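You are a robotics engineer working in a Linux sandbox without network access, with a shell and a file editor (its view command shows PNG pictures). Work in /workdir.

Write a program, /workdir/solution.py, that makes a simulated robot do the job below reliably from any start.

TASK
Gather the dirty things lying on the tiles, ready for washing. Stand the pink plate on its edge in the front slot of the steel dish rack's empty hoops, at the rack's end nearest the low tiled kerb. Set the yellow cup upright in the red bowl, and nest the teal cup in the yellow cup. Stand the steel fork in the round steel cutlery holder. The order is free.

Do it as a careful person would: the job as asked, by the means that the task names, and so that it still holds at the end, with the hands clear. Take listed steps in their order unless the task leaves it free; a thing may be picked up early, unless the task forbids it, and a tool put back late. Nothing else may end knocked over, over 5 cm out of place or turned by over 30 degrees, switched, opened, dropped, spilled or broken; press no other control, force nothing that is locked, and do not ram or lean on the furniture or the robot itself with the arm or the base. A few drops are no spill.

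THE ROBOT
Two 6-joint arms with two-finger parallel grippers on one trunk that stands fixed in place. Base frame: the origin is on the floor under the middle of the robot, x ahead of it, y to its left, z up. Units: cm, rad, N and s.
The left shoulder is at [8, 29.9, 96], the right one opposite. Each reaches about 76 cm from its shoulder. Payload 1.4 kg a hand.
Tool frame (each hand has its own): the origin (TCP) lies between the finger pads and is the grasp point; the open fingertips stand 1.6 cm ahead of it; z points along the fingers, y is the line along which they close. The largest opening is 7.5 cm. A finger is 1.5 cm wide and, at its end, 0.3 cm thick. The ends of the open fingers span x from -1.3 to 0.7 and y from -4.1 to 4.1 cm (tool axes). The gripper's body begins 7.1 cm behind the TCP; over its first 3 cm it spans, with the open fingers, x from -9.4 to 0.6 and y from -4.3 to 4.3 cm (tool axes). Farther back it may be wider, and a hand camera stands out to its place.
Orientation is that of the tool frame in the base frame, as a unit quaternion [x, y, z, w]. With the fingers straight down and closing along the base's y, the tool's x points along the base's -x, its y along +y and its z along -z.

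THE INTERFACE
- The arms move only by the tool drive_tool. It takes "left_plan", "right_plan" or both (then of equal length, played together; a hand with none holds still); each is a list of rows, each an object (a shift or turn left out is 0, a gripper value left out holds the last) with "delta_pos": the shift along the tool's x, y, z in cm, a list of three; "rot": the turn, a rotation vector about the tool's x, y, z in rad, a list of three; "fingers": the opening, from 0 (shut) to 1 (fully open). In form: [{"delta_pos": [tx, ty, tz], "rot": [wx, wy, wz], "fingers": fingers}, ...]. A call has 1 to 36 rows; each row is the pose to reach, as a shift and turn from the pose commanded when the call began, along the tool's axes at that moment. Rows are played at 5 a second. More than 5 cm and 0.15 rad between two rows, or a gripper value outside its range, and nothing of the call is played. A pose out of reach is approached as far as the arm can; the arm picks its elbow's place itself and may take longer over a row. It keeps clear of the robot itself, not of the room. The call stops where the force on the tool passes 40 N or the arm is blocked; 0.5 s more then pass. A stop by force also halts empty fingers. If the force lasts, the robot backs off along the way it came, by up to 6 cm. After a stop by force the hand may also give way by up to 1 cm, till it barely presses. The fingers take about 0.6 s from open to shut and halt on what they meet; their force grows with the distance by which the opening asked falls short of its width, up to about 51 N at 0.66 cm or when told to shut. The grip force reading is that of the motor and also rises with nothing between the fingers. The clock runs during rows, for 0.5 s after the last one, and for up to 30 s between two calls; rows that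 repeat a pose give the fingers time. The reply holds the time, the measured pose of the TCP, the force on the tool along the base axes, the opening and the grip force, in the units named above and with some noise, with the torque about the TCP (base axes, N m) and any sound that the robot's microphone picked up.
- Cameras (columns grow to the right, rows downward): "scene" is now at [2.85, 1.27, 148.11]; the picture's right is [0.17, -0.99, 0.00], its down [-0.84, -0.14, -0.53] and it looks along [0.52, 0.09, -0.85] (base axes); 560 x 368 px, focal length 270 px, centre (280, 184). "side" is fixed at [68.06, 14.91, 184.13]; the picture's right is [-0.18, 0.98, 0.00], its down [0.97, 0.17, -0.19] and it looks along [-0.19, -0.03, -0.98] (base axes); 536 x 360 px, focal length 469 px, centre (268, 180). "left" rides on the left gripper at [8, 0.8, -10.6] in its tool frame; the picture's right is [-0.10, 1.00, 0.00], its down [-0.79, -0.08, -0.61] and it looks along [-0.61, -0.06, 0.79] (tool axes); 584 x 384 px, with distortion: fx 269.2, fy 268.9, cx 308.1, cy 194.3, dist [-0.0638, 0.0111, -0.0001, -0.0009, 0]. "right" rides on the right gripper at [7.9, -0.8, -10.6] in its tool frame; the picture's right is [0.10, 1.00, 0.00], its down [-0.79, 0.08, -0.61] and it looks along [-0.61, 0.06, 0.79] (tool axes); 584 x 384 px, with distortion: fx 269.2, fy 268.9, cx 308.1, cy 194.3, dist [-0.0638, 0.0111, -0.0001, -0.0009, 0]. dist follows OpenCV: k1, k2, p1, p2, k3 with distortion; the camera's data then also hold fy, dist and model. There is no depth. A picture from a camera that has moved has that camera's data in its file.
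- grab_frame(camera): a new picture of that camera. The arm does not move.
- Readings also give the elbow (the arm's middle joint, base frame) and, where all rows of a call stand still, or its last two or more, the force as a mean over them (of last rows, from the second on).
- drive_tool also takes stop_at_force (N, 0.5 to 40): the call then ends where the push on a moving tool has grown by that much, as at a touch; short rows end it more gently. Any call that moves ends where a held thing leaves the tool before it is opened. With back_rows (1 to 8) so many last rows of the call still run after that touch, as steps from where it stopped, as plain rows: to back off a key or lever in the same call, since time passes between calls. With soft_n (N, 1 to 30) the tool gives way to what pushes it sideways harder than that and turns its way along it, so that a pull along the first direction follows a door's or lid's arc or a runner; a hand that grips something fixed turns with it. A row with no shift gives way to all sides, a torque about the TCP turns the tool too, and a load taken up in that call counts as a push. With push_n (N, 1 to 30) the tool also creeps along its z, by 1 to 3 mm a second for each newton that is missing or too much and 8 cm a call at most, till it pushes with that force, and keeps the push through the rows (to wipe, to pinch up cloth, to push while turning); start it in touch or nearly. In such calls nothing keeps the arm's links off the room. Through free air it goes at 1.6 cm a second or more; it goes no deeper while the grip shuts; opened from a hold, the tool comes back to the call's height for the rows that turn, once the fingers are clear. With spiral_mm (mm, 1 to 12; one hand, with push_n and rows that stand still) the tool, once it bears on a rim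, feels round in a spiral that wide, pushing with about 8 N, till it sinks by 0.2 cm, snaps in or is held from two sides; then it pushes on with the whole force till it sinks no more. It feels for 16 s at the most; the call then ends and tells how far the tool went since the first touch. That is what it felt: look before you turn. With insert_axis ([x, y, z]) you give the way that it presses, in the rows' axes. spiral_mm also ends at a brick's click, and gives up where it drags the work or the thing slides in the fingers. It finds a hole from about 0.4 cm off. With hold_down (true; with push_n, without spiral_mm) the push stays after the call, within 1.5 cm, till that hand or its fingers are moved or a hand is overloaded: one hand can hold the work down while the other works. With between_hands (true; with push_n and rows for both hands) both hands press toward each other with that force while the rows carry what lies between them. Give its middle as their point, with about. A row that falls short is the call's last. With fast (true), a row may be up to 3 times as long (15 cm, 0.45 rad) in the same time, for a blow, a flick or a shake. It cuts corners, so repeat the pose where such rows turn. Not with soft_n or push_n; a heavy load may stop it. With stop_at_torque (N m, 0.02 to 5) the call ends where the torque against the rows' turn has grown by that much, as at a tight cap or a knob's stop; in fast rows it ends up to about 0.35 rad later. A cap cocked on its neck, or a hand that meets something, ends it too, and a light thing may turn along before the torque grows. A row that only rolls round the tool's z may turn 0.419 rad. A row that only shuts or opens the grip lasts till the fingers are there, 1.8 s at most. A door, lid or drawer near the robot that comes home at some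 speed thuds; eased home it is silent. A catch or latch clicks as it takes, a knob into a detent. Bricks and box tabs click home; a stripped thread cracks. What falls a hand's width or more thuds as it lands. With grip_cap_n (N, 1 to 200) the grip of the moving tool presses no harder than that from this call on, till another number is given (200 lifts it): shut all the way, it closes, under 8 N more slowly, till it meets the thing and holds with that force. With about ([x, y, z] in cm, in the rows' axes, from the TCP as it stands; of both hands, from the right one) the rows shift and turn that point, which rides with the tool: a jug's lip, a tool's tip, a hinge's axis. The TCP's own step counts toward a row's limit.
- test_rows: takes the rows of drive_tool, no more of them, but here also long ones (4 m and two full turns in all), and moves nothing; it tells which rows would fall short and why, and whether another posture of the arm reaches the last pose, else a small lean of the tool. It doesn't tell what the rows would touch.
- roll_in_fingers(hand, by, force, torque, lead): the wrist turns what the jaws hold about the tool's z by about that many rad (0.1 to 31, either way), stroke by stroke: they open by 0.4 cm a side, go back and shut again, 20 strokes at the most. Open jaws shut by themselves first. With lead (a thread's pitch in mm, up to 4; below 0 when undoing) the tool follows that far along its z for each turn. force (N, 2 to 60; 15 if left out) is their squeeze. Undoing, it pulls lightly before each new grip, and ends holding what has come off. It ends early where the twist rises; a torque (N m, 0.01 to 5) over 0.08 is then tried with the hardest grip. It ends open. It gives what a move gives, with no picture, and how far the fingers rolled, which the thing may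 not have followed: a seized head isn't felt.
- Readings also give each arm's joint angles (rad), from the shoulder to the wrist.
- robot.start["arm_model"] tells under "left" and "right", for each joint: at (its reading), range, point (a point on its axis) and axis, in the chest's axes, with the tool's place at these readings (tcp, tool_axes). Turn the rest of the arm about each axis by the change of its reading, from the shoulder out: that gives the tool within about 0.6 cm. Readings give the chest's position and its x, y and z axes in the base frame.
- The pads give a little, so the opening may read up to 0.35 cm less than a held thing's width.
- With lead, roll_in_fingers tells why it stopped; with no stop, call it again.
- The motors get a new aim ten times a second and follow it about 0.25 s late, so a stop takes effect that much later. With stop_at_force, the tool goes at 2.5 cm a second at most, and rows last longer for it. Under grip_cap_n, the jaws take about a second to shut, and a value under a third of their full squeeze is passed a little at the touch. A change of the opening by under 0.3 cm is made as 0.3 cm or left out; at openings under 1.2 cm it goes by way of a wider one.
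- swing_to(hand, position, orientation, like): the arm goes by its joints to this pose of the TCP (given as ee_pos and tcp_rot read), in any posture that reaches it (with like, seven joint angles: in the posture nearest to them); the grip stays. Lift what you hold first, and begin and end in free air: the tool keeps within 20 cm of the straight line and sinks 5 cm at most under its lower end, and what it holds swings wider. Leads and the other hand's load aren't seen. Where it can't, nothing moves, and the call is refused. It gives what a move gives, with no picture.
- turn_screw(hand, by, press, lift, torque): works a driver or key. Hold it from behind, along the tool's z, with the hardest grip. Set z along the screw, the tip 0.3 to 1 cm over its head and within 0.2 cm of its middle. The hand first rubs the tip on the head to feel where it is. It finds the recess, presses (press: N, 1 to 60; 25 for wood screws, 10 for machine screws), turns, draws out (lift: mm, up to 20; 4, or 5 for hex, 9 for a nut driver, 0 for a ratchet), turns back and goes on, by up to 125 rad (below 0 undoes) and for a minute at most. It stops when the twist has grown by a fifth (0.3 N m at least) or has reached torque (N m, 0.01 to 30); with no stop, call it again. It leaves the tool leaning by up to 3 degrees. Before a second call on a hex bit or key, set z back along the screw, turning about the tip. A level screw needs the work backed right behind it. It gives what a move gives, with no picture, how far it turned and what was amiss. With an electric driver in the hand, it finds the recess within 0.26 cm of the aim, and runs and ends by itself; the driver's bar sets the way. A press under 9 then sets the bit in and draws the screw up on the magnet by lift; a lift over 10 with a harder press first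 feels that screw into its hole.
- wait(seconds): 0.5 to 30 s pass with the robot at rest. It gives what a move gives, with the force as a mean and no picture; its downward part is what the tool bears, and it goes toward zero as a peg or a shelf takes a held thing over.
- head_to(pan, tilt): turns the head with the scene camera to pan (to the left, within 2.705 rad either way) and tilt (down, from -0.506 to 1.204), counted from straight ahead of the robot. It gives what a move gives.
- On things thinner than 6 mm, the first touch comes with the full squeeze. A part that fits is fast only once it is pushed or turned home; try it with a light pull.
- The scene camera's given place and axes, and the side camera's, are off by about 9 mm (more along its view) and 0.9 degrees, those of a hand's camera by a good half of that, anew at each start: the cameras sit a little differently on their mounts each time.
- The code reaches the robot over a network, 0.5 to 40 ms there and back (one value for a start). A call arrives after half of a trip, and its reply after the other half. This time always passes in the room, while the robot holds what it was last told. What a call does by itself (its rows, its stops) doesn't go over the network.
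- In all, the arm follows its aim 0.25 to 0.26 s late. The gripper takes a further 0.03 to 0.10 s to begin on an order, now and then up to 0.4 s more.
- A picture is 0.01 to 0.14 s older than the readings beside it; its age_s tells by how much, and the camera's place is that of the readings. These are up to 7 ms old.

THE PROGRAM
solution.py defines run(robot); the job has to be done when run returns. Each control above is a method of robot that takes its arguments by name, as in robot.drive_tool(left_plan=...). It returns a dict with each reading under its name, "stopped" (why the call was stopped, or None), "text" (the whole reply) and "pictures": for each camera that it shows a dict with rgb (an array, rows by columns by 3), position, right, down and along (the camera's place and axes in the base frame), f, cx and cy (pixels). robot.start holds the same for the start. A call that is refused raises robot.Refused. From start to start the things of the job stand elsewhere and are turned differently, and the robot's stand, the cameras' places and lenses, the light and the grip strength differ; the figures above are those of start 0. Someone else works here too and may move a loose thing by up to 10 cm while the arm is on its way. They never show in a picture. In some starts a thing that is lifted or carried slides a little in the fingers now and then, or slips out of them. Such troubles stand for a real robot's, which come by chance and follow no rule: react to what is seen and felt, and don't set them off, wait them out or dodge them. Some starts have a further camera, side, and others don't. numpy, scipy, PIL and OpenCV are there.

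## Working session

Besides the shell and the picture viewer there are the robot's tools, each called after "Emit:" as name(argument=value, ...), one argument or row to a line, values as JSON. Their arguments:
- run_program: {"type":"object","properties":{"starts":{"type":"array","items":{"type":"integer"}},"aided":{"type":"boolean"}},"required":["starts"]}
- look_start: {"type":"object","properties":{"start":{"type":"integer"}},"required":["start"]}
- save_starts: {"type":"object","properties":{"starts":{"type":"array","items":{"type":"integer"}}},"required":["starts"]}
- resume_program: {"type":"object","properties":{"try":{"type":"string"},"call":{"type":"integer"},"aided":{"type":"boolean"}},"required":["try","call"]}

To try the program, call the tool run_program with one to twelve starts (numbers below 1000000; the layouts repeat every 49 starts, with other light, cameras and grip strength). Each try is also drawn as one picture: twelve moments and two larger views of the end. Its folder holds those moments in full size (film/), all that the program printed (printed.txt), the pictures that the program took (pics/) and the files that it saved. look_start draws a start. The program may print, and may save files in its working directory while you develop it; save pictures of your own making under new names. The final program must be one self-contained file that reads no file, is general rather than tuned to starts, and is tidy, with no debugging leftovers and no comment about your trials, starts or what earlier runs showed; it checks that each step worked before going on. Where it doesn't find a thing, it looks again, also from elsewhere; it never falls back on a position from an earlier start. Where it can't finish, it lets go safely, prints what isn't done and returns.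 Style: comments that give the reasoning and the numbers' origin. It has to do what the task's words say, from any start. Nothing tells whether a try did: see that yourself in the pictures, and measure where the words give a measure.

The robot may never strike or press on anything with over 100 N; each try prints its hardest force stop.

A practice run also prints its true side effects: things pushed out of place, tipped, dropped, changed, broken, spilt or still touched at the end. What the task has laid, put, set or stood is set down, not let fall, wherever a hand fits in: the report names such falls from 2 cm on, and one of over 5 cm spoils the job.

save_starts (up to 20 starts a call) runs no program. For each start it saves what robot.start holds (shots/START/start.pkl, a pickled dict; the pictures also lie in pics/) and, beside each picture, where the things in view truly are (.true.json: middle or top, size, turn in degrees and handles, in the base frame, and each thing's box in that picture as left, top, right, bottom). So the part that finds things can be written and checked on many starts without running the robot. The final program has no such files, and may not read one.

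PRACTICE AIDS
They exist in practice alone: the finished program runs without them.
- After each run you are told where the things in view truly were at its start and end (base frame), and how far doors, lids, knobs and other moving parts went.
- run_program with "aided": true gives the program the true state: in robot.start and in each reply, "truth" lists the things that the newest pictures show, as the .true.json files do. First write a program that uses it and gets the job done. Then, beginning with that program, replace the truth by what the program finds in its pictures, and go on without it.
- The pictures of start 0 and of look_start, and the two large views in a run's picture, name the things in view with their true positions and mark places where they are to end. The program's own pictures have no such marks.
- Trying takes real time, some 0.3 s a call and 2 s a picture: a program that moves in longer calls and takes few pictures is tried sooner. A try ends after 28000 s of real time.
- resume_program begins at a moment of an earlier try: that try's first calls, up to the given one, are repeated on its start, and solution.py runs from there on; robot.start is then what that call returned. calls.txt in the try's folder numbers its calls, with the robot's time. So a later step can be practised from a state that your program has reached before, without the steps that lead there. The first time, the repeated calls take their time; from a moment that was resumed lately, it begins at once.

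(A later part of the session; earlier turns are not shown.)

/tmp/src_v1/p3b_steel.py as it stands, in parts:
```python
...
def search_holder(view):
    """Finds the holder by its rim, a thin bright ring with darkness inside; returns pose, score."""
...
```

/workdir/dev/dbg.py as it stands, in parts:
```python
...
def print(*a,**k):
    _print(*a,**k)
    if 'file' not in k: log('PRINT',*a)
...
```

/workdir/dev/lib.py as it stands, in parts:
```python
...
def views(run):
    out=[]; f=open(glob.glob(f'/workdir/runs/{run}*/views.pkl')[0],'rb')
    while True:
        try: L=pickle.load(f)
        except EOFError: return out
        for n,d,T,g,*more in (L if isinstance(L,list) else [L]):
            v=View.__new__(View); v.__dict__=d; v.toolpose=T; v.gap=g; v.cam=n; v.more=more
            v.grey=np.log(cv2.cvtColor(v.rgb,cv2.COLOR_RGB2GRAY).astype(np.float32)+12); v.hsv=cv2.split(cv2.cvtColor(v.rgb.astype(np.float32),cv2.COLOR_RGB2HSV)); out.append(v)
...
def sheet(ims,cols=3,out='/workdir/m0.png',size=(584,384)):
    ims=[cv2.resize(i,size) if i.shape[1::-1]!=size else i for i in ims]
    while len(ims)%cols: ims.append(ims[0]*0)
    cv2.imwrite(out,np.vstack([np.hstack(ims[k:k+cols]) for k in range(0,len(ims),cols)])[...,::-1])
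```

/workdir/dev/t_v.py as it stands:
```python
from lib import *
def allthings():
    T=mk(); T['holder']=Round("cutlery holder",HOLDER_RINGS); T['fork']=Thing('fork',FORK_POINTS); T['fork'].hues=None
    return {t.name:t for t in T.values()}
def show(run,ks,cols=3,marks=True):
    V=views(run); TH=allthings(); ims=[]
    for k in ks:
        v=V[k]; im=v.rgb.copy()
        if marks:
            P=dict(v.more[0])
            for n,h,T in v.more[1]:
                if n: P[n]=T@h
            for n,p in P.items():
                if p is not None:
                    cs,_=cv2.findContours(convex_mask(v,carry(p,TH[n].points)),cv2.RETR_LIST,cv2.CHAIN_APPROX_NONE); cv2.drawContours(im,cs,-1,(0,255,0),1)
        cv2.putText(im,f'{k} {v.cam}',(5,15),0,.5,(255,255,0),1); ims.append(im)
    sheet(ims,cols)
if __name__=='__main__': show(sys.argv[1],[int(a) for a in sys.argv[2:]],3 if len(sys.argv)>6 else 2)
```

```bash
cd /workdir; for s in 2 3 8; do echo == $s; grep -E "TRUE|tip|^>|^!|held|PRINT|fingers|PLACED" runs/011_start$s/log.txt | grep -vE "calibrate|refit|reach_for|look_in_hand|TRUE (red|steel)" | cut -c1-170; done
```

```text
== 2
>survey
      TRUE pink plate [-27.39   6.7   76.7 ] tilt 0 yaw 103 [75.0, 78.5] 
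      TRUE yellow cup [-23.54 -14.5   79.  ] tilt 0 yaw -91 [75.0, 83.0] 
      TRUE teal cup [-33.36 -17.76  79.  ] tilt 0 yaw 77 [75.0, 83.0] 
      TRUE fork [-50.91 -27.81  76.1 ] tilt 0 yaw 111 [75.0, 77.2] 
>rack_plate
   t=35.1 fingers 0 -> 0.6 54.5 [-35.44   2.37  77.88] F [-1.1 -0.8  2.8]  
>lift right pink plate 
      TRUE pink plate [-27.69   6.6   80.5 ] tilt 1 yaw 103 [78.4, 82.5]   IN HAND est-true [-1.66  1.33  0.45] est tilt 2
     held [-0.07  1.48  8.62] [ 0.02  0.89 -0.45] [ 0.02 -0.45 -0.89]
      TRUE pink plate [ -4.79  -0.92 106.3 ] tilt 129 yaw -66 [93.7, 118.9]   IN HAND est-true [-1.62  1.07  0.69] est tilt 130
     held [-0.18  1.48  8.89] [ 0.01  0.89 -0.45] [ 0.02 -0.45 -0.89]
   t=54.6 fingers 2.0 -> 1.98 0.1 [ -8.65  -1.8  100.93] F [-4.5  0.4  1. ]  
>let_go right 
   t=55.7 fingers 4.5 -> 4.48 0.2 [ -8.59  -1.79 101.04] F [-1.5 -0.1  0.7]  
      TRUE pink plate [-2.17 -1.55 94.4 ] tilt 137 yaw -63 [83.0, 105.7] 
   tip [-6.79 -1.27 99.37]
      TRUE pink plate [-1.77 -1.54 94.7 ] tilt 132 yaw -66 [82.5, 106.9] 
   tip [ -6.07  -1.45 100.66]
      TRUE pink plate [-1.57 -1.73 95.1 ] tilt 124 yaw -70 [81.8, 108.3] 
   tip [ -5.7  -1.6 100.9]
      TRUE pink plate [-1.57 -1.73 95.2 ] tilt 122 yaw -70 [81.7, 108.6] 
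   tip [ -4.92  -1.58 101.55]
      TRUE pink plate [-1.17 -1.72 95.3 ] tilt 118 yaw -73 [81.4, 109.2] 
   tip [ -4.32  -1.48 101.95]
      TRUE pink plate [-0.96 -1.82 95.4 ] tilt 114 yaw -76 [81.2, 109.7] 
   tip [ -3.75  -1.56 102.39]
      TRUE pink plate [-0.86 -1.92 95.5 ] tilt 110 yaw -78 [81.0, 110.0] 
   tip [ -3.15  -1.65 102.63]
      TRUE pink plate [-0.76 -2.01 95.6 ] tilt 105 yaw -79 [80.9, 110.3] 
   tip [ -2.51  -1.61 103.19]
      TRUE pink plate [-0.26 -2.   95.5 ] tilt 97 yaw -85 [80.8, 110.2] 
   tip [ -1.82  -1.68 104.48]
      TRUE pink plate [ 2.43 -1.73 94.6 ] tilt 69 yaw -101 [80.5, 108.6] 
   tip [ -1.33  -1.63 103.78]
      TRUE pink plate [ 2.43 -1.73 94.6 ] tilt 69 yaw -101 [80.5, 108.6] 
   tip [ -0.7   -1.72 103.8 ]
      TRUE pink plate [ 2.43 -1.73 94.6 ] tilt 69 yaw -101 [80.5, 108.6] 
>back_out right
      TRUE pink plate [ 2.43 -1.73 94.6 ] tilt 69 yaw -101 [80.5, 108.6] 
      TRUE pink plate [ 2.43 -1.73 94.6 ] tilt 69 yaw -101 [80.5, 108.6] 
>survey
>stand_fork
>move_fork  
   t=99.8 fingers 0 -> 0.8 53.9 [-51.01 -29.4   76.85] F [-0.3  0.5  4.2]  
>lift right fork 
>let_go right 
   t=107.1 fingers 3.2 -> 3.2 0.1 [-44.81 -14.22  76.94] F [-1.5 -0.4  1.3]  
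>back_out right
>survey
      TRUE fork [-42.49 -12.89  76.1 ] tilt 0 yaw 59 [75.0, 77.2] 
     pink plate ([0.0, 0.6, 95.7], 3, 66) PLACED
>stand_fork
   t=121.0 fingers 0 -> 0.96 54.0 [-46.61 -17.26  76.72] F [-0.8  1.4  4.8]  
>lift right fork 
      TRUE fork [-31.15 -37.81  99.3 ] tilt 114 yaw 1 [89.9, 108.6]   IN HAND est-true [-1.32  1.06  0.53] est tilt 114
>let_go right 
   t=134.7 fingers 3.0 -> 2.96 0.1 [-35.46 -37.23  89.73] F [-0.2  1.   2.2]  
>back_out right
>survey
      TRUE fork [-33.14 -38.16  83.8 ] tilt 127 yaw -3 [75.4, 92.3] 
     pink plate ([0.3, 0.5, 95.5], 4, 66) PLACED
     fork ([-31.6, -37.2, 85.5], -2, 114) PLACED
>look_at  
>look_at  
== 3
>survey
      TRUE pink plate [-29.94   6.33  76.7 ] tilt 0 yaw -90 [75.0, 78.5] 
      TRUE yellow cup [-28.   -11.93  79.  ] tilt 0 yaw -4 [75.0, 83.0] 
      TRUE teal cup [-39.01 -13.73  79.  ] tilt 0 yaw 63 [75.0, 83.0] 
      TRUE fork [-51.4  -26.25  76.1 ] tilt 0 yaw 98 [75.0, 77.2] 
>rack_plate
   t=35.0 fingers 0 -> 0.64 54.0 [-35.52  13.26  77.22] F [-1.  -0.2  3. ]  
>lift left pink plate 
      TRUE pink plate [-30.12   6.54  80.9 ] tilt 2 yaw -89 [78.6, 83.1]   IN HAND est-true [-0.16  0.24 -0.33] est tilt 1
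     held [-0.36 -1.81  8.62] [ 0.02 -0.87 -0.49] [-0.    0.49 -0.87]
      TRUE pink plate [ -6.01  -1.09 106.9 ] tilt 126 yaw 52 [93.9, 119.9]   IN HAND est-true [-0.39  0.74  0.09] est tilt 124
     held [-0.44 -1.4   8.97] [ 0.01 -0.89 -0.45] [-0.    0.45 -0.89]
   t=53.0 fingers 2.0 -> 1.97 0.2 [ -7.91   1.74 101.41] F [-3.5  1.7 -0.6]  
>let_go left 
   t=54.1 fingers 4.5 -> 4.47 0.7 [ -7.72   1.83 101.69] F [-1.1  0.4  0.9]  
      TRUE pink plate [-2.67 -0.8  94.7 ] tilt 133 yaw 36 [83.1, 106.3] 
   tip [ -6.35   1.01 100.04]
      TRUE pink plate [-2.18 -0.84 95.  ] tilt 127 yaw 40 [82.6, 107.4] 
   tip [ -5.62   1.36 101.  ]
      TRUE pink plate [-1.77 -0.78 95.2 ] tilt 121 yaw 44 [82.1, 108.3] 
   tip [ -5.09   1.19 101.34]
      TRUE pink plate [-1.46 -0.71 95.4 ] tilt 117 yaw 47 [81.9, 108.8] 
   tip [ -4.63   1.33 102.03]
      TRUE pink plate [-1.26 -0.72 95.4 ] tilt 113 yaw 51 [81.7, 109.2] 
   tip [ -3.95   1.16 102.34]
      TRUE pink plate [-0.95 -0.65 95.5 ] tilt 109 yaw 57 [81.5, 109.5] 
   tip [ -3.44   0.98 103.05]
      TRUE pink plate [-0.65 -0.68 95.6 ] tilt 105 yaw 63 [81.3, 109.8] 
   tip [ -3.08   1.55 102.92]
      TRUE pink plate [-0.55 -0.69 95.6 ] tilt 104 yaw 64 [81.3, 109.8] 
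   tip [ -2.28   1.32 103.55]
      TRUE pink plate [ 0.15 -0.65 95.6 ] tilt 98 yaw 73 [81.2, 109.9] 
   tip [ -1.77   1.16 103.64]
      TRUE pink plate [ 0.15 -0.65 95.5 ] tilt 98 yaw 75 [81.2, 109.9] 
   tip [ -1.44   1.21 103.47]
      TRUE pink plate [ 0.25 -0.66 95.5 ] tilt 96 yaw 77 [81.2, 109.9] 
   tip [ -0.63   0.95 104.16]
      TRUE pink plate [ 0.45 -0.68 95.4 ] tilt 91 yaw 88 [81.1, 109.7] 
>back_out left
      TRUE pink plate [ 0.45 -0.68 95.4 ] tilt 91 yaw 88 [81.1, 109.7] 
      TRUE pink plate [ 0.45 -0.68 95.4 ] tilt 91 yaw 88 [81.1, 109.7] 
>survey
     pink plate ([2.1, -0.3, 95.8], 16, 89) PLACED
>stand_fork
   t=121.4 fingers 0 -> 0.93 54.3 [-50.24 -30.82  76.5 ] F [-0.3  0.3  4.1]  
>lift right fork 
   t=123.1 right 5 rows at [-50.45 -30.73  80.01] err [-0.22  0.09 -1.49] 0.2 deg F [-0.4  0.2 -0.7] gap 0.0 37.1 slack 0.63 stopped in row 5 (right hand): the held thing
!lift: the right arm was stopped: stopped in row 5 (right hand): the held thing left the tool; the commanded pose is now the measured one
!stand_fork: the right arm was stopped: stopped in row 5 (right hand): the held thing left the tool; the commanded pose is now the measured one
PRINT the right arm was stopped: stopped in row 5 (right hand): the held thing left the tool; the commanded pose is now the measured one
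>recover
   t=124.3 fingers 3 -> 2.99 0.0 [-50.45 -30.73  80.01] F [0.5 0.1 0.1]  
>back_out right
>survey
      TRUE fork [-51.1  -26.28  76.1 ] tilt 0 yaw 99 [75.0, 77.2] 
     pink plate ([2.2, -0.2, 95.8], 53, 89) PLACED
>stand_fork
   t=137.9 fingers 0 -> 0.96 53.9 [-49.9  -31.72  76.51] F [-3.2 -1.8  5.2]  
>lift right fork 
      TRUE fork [-32.16 -26.61  98.5 ] tilt 118 yaw -21 [89.4, 107.6]   IN HAND est-true [-0.39  0.69  0.16] est tilt 113
>let_go right 
   t=154.3 fingers 3.0 -> 2.96 0.0 [-35.01 -24.78  89.41] F [0.  0.3 1.9]  
>back_out right
>survey
      TRUE fork [-31.43 -30.69  84.4 ] tilt 119 yaw 43 [75.4, 93.5] 
     pink plate ([2.1, -0.2, 95.9], 6, 89) PLACED
     fork ([-31.6, -26.1, 84.8], -19, 113) PLACED
>look_at  
>look_at  
      TRUE fork [-32.8  -28.16  83.2 ] tilt 134 yaw 31 [75.4, 91.0] 
== 8
>survey
      TRUE pink plate [-29.71   5.56  76.7 ] tilt 0 yaw -90 [75.0, 78.5] 
      TRUE yellow cup [-24.85 -14.47  79.  ] tilt 0 yaw -90 [75.0, 83.0] 
      TRUE teal cup [-35.38 -12.58  79.  ] tilt 0 yaw -118 [75.0, 83.0] 
      TRUE fork [-50.2  -22.36  76.1 ] tilt 0 yaw 143 [75.0, 77.2] 
>look_at  
>rack_plate
      TRUE teal cup [-33.48 -17.62  79.  ] tilt 0 yaw -118 [75.0, 83.0] 
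   t=44.5 fingers 0 -> 0.7 49.7 [-36.64  12.26  77.25] F [-0.7 -0.5  2.3]  
>lift left pink plate 
      TRUE pink plate [-29.83   5.74  80.8 ] tilt 2 yaw -90 [78.7, 82.9]   IN HAND est-true [-0.67  0.9  -0.29] est tilt 1
     held [-0.42 -1.63  8.31] [ 0.01 -0.89 -0.46] [ 0.    0.46 -0.89]
      TRUE pink plate [ -4.71  -1.55 106.  ] tilt 131 yaw 60 [93.6, 118.4]   IN HAND est-true [-0.99  1.2   0.13] est tilt 129
     held [-0.29 -1.26  9.28] [-0.02 -0.9  -0.44] [-0.01  0.44 -0.9 ]
   t=63.0 fingers 2.0 -> 2.0 0.2 [ -8.92   0.02 101.23] F [ 0.9 -0.5  1.4]  
>let_go left 
   t=64.2 fingers 4.5 -> 4.52 0.1 [ -8.9    0.01 101.15] F [-3.3  0.5  0.7]  
      TRUE pink plate [-3.17 -1.81 94.3 ] tilt 136 yaw 56 [82.6, 106.0] 
   tip [-7.18 -0.01 99.37]
      TRUE pink plate [-2.68 -1.76 94.7 ] tilt 130 yaw 58 [82.1, 107.2] 
   tip [ -6.45  -0.13 100.58]
      TRUE pink plate [-2.37 -1.83 94.9 ] tilt 123 yaw 63 [81.5, 108.4] 
   tip [ -5.73  -0.09 101.27]
      TRUE pink plate [-2.17 -1.81 95.1 ] tilt 118 yaw 68 [81.1, 109.1] 
   tip [ -5.09   0.03 101.67]
      TRUE pink plate [-1.97 -1.79 95.2 ] tilt 114 yaw 71 [80.9, 109.5] 
   tip [ -4.59  -0.27 101.95]
      TRUE pink plate [-1.97 -1.79 95.3 ] tilt 110 yaw 77 [80.6, 109.9] 
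   tip [ -3.88  -0.13 102.67]
      TRUE pink plate [-1.57 -1.75 95.4 ] tilt 102 yaw 83 [80.4, 110.4] 
   tip [ -3.17  -0.33 103.46]
      TRUE pink plate [ 0.93 -1.61 94.5 ] tilt 71 yaw 112 [79.8, 109.1] 
   tip [ -2.57  -0.06 103.37]
      TRUE pink plate [ 0.93 -1.61 94.5 ] tilt 71 yaw 112 [79.8, 109.1] 
   tip [ -1.95  -0.23 103.29]
      TRUE pink plate [ 0.93 -1.61 94.5 ] tilt 71 yaw 112 [79.8, 109.1] 
   tip [ -1.39  -0.36 104.1 ]
      TRUE pink plate [ 0.93 -1.61 94.5 ] tilt 71 yaw 112 [79.8, 109.1] 
   tip [ -0.73  -0.29 103.84]
      TRUE pink plate [ 0.93 -1.61 94.5 ] tilt 71 yaw 112 [79.8, 109.1] 
>back_out left
      TRUE pink plate [ 0.93 -1.61 94.5 ] tilt 71 yaw 112 [79.8, 109.1] 
      TRUE pink plate [ 0.93 -1.61 94.5 ] tilt 71 yaw 112 [79.8, 109.1] 
>survey
>look_at  
>look_at  
>look_at  
>look_at  
>look_at  
     pink plate ([0.9, -0.7, 95.1], 0, 67) PLACED
>stand_fork
>move_fork  
   t=145.7 fingers 0 -> 0.72 50.0 [-48.38 -22.44  76.59] F [-0.1 -0.4  3.9]  
>lift right fork 
>let_go right 
   t=154.0 fingers 3.2 -> 3.22 0.1 [-44.87 -13.29  76.59] F [-0.9 -2.1  1.7]  
>back_out right
>survey
      TRUE fork [-44.11 -12.73  76.1 ] tilt 0 yaw 60 [75.0, 77.2] 
>look_at  
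>look_at  
>look_at  
>look_at  
>look_at  
     pink plate ([0.7, -0.8, 95.2], 1, 68) PLACED
>stand_fork
   t=208.0 fingers 0 -> 0.93 49.8 [-46.82 -16.72  76.8 ] F [-1.4  1.8  6.7]  
>lift left fork 
   t=210.7 left 27 rows at [-47.1  -16.72  78.98] err [-11.62   8.85 -24.83] 138.6 deg F [-2.7  4.8  1.9] gap 0.0 36.7 slack 0.36 stopped in row 1 (left hand): the held t
!stand_fork: the left arm was stopped: stopped in row 1 (left hand): the held thing left the tool; the commanded pose is now the measured one
PRINT the left arm was stopped: stopped in row 1 (left hand): the held thing left the tool; the commanded pose is now the measured one
>recover
   t=212.0 fingers 3 -> 2.99 0.2 [-47.1  -16.71  78.93] F [ 0.6 -0.5 -0.3]  
>back_out left
>survey
      TRUE fork [-44.7  -12.88  76.1 ] tilt 0 yaw 60 [75.0, 77.2] 
>look_at  
>look_at  
>look_at  
>look_at  
>look_at  
     pink plate ([0.7, -0.8, 95.2], 1, 68) PLACED
>stand_fork
   t=269.1 fingers 0 -> 0.96 50.4 [-47.77 -16.97  76.85] F [-1.1 -0.9  7.6]  
>lift left fork 
      TRUE fork [-33.6  -27.78  98.8 ] tilt 114 yaw -17 [89.4, 108.2]   IN HAND est-true [0.21 1.38 0.34] est tilt 113
>let_go left 
   t=282.4 fingers 3.0 -> 2.96 0.1 [-35.35 -25.64  90.05] F [-0.5 -0.6  2. ]  
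>back_out left
>survey
      TRUE fork [-34.44 -27.46  83.9 ] tilt 126 yaw -18 [75.4, 92.5] 
     pink plate ([0.9, -0.7, 95.0], -2, 66) PLACED
     fork ([-31.8, -26.9, 85.4], -21, 114) PLACED
>look_at  
>look_at  
```

```bash
cd /workdir/dev; python3 - <<'EOF'
from t_v import *
ims=[]
for r in ('011_start2','011_start3','011_start8'):
    V=views(r); k=[i for i,v in enumerate(V) if v.cam=='scene'][-1]
    for v in (V[k],V[-2],V[-1]): ims.append(v.rgb)
sheet(ims)
EOF
```

```text
(no output)
```

View /workdir/m0.png

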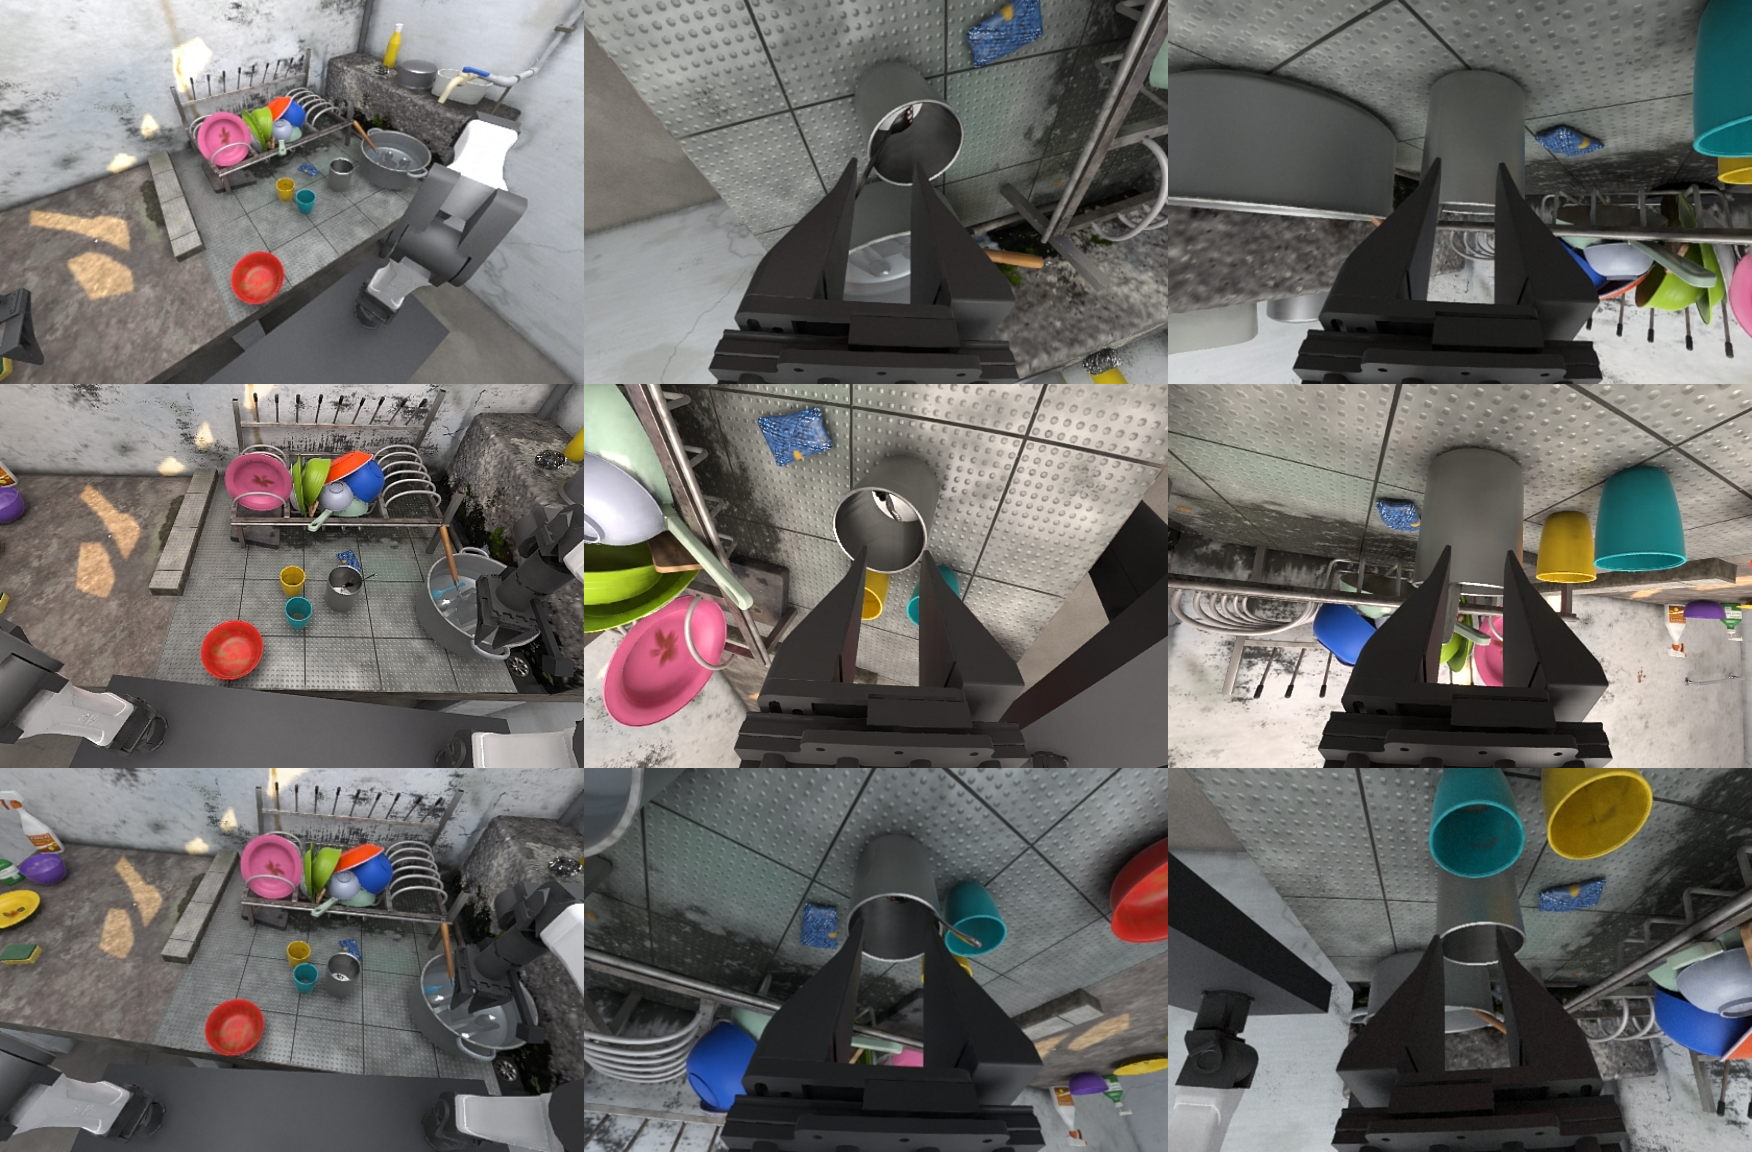

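```bash
cd /workdir; grep -B4 -A1 "left the tool;\|held t" runs/011_start8/log.txt | head -12 | cut -c1-200; sed -n '/^>rack_plate/q;p' runs/011_start8/log.txt | cut -c1-160; cd dev; python3 - <<'EOF'
from t_v import *
for r in ('011_start8','011_start2','011_start3'):
  V=views(r)
  print(r,' '.join(f'{k}{v.cam[0]}:{search_holder(v)[1]:.2f}{"" if np.linalg.norm(search_holder(v)[0][:2,3]-V[-1].more[0]["cutlery holder"][:2,3])<1.5 else "x"}' for k,v in enumerate(V)))
V=views('011_start8'); k=[i for i,v in enumerate(V) if v.cam=='scene'][1]; print(k)
show('011_start8',range(k,k+9))
EOF
```

```text
   t=206.8 left 2 rows at [-46.8  -16.75  76.78] err [0.06 0.07 0.88] 1.1 deg F [-1.6  2.6  7.5] gap 3.22 0.6 slack 0.41  
   t=208.0 fingers 0 -> 0.93 49.8 [-46.82 -16.72  76.8 ] F [-1.4  1.8  6.7]  
>lift left fork 
   t=209.5 left 5 rows at [-47.09 -16.6   78.71] err [-0.27  0.12 -3.08] 1.1 deg F [ 1.  -2.2 -2.7] gap 1.04 0.0 slack 0.37  
   t=210.7 left 27 rows at [-47.1  -16.72  78.98] err [-11.62   8.85 -24.83] 138.6 deg F [-2.7  4.8  1.9] gap 0.0 36.7 slack 0.36 stopped in row 1 (left hand): the held thing left the tool; the comman
!stand_fork: the left arm was stopped: stopped in row 1 (left hand): the held thing left the tool; the commanded pose is now the measured one
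PRINT the left arm was stopped: stopped in row 1 (left hand): the held thing left the tool; the commanded pose is now the measured one
>recover
>survey
   t=6.5 left 15 rows at [-69.95  31.39 102.35] err [0.13 0.18 0.04] 0.4 deg F [2.2 2.8 1.3] gap 7.51 0.1 slack 0.09  
   t=8.4 right 7 rows at [-48.52 -50.13 102.25] err [ 0.18  0.13 -0.06] 0.6 deg F [ 3.  -0.2  0.6] gap 7.51 0.0 slack 0.09  
      TRUE pink plate [-29.71   5.56  76.7 ] tilt 0 yaw -90 [75.0, 78.5] 
      TRUE yellow cup [-24.85 -14.47  79.  ] tilt 0 yaw -90 [75.0, 83.0] 
      TRUE teal cup [-35.38 -12.58  79.  ] tilt 0 yaw -118 [75.0, 83.0] 
      TRUE fork [-50.2  -22.36  76.1 ] tilt 0 yaw 143 [75.0, 77.2] 
      TRUE steel spoon holder [-31.41 -28.57  80.8 ] tilt 0 yaw 28 [75.0, 86.5] 
      TRUE red bowl [-51.66  -0.2   78.2 ] tilt 0 yaw -13 [75.0, 81.5] 
  overview 0
>look_at  
>calibrate right 
   t=11.3 right 10 rows at [-49.55 -28.52  95.86] err [ 0.05 -0.22  0.07] 1.0 deg F [3.4 1.6 1.4] gap 7.51 0.3 slack 0.82  
  look 1 right sd 0.28
   t=13.8 right 7 rows at [-38.59 -14.29  94.62] err [-0.15 -0.11  0.49] 0.8 deg F [-6.3 -7.3 -3.1] gap 7.51 0.0 slack 0.39  
  look 2 right sd 0.26
   t=15.8 right 7 rows at [-47.78 -30.94  97.  ] err [ 0.19  0.3  -0.01] 0.7 deg F [4.5 3.6 2.2] gap 7.51 0.0 slack 0.41  
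  look 3 right sd 0.19
   t=19.6 right 15 rows at [-48.32 -48.94 101.7 ] err [-0.11  0.1  -0.48] 0.9 deg F [-0.3  0.7 -2. ] gap 7.51 0.0 slack 0.09  
     red bowl ([-51.5, 0.8, 75.0], -1, 0) 
     teal cup ([-35.1, -11.4, 75.0], -4, 0) 
     yellow cup ([-24.4, -13.3, 75.0], 8, 0) 
     pink plate ([-29.8, 6.6, 75.0], -2, 0) 
     cutlery holder ([-31.0, -27.2, 75.0], 0, 0) 
     fork ([-50.2, -21.1, 75.0], 142, 0) 
011_start8 0s:0.40 1r:0.93 2r:0.28x 3r:0.65 4l:0.45 5l:0.33 6l:0.73 7l:0.33x 8l:0.34x 9l:0.20x 10l:0.19x 11l:0.21x 12s:0.41 13r:0.29 14l:0.26 15l:0.29x 16l:0.21x 17r:0.91 18r:0.21x 19r:0.25x 20s:0.42 21r:0.26 22l:0.25 23l:0.29x 24l:0.17x 25r:0.79 26l:0.30x 27s:0.41 28r:0.22 29l:0.24 30l:0.29x 31l:0.21x 32r:0.79 33l:0.25x 34s:0.24x 35s:0.52 36r:0.71 37l:0.48
011_start2 0s:0.74 1r:0.21x 2r:0.30x 3r:0.30x 4r:0.34x 5r:0.28x 6r:0.27x 7r:0.31x 8r:0.12x 9s:0.74 10r:0.28x 11s:0.73 12r:0.29x 13s:0.72 14s:0.69 15r:0.68 16r:0.35x
011_start3 0s:0.63 1l:0.41 2l:0.31x 3l:0.42x 4l:0.54 5l:0.27x 6l:0.13x 7l:0.20x 8l:0.20x 9s:0.60 10r:0.20x 11r:0.73 12r:0.83 13r:0.32x 14r:0.25x 15s:0.61 16r:0.28x 17s:0.35x 18s:0.64 19r:0.22 20r:0.41x
12
```

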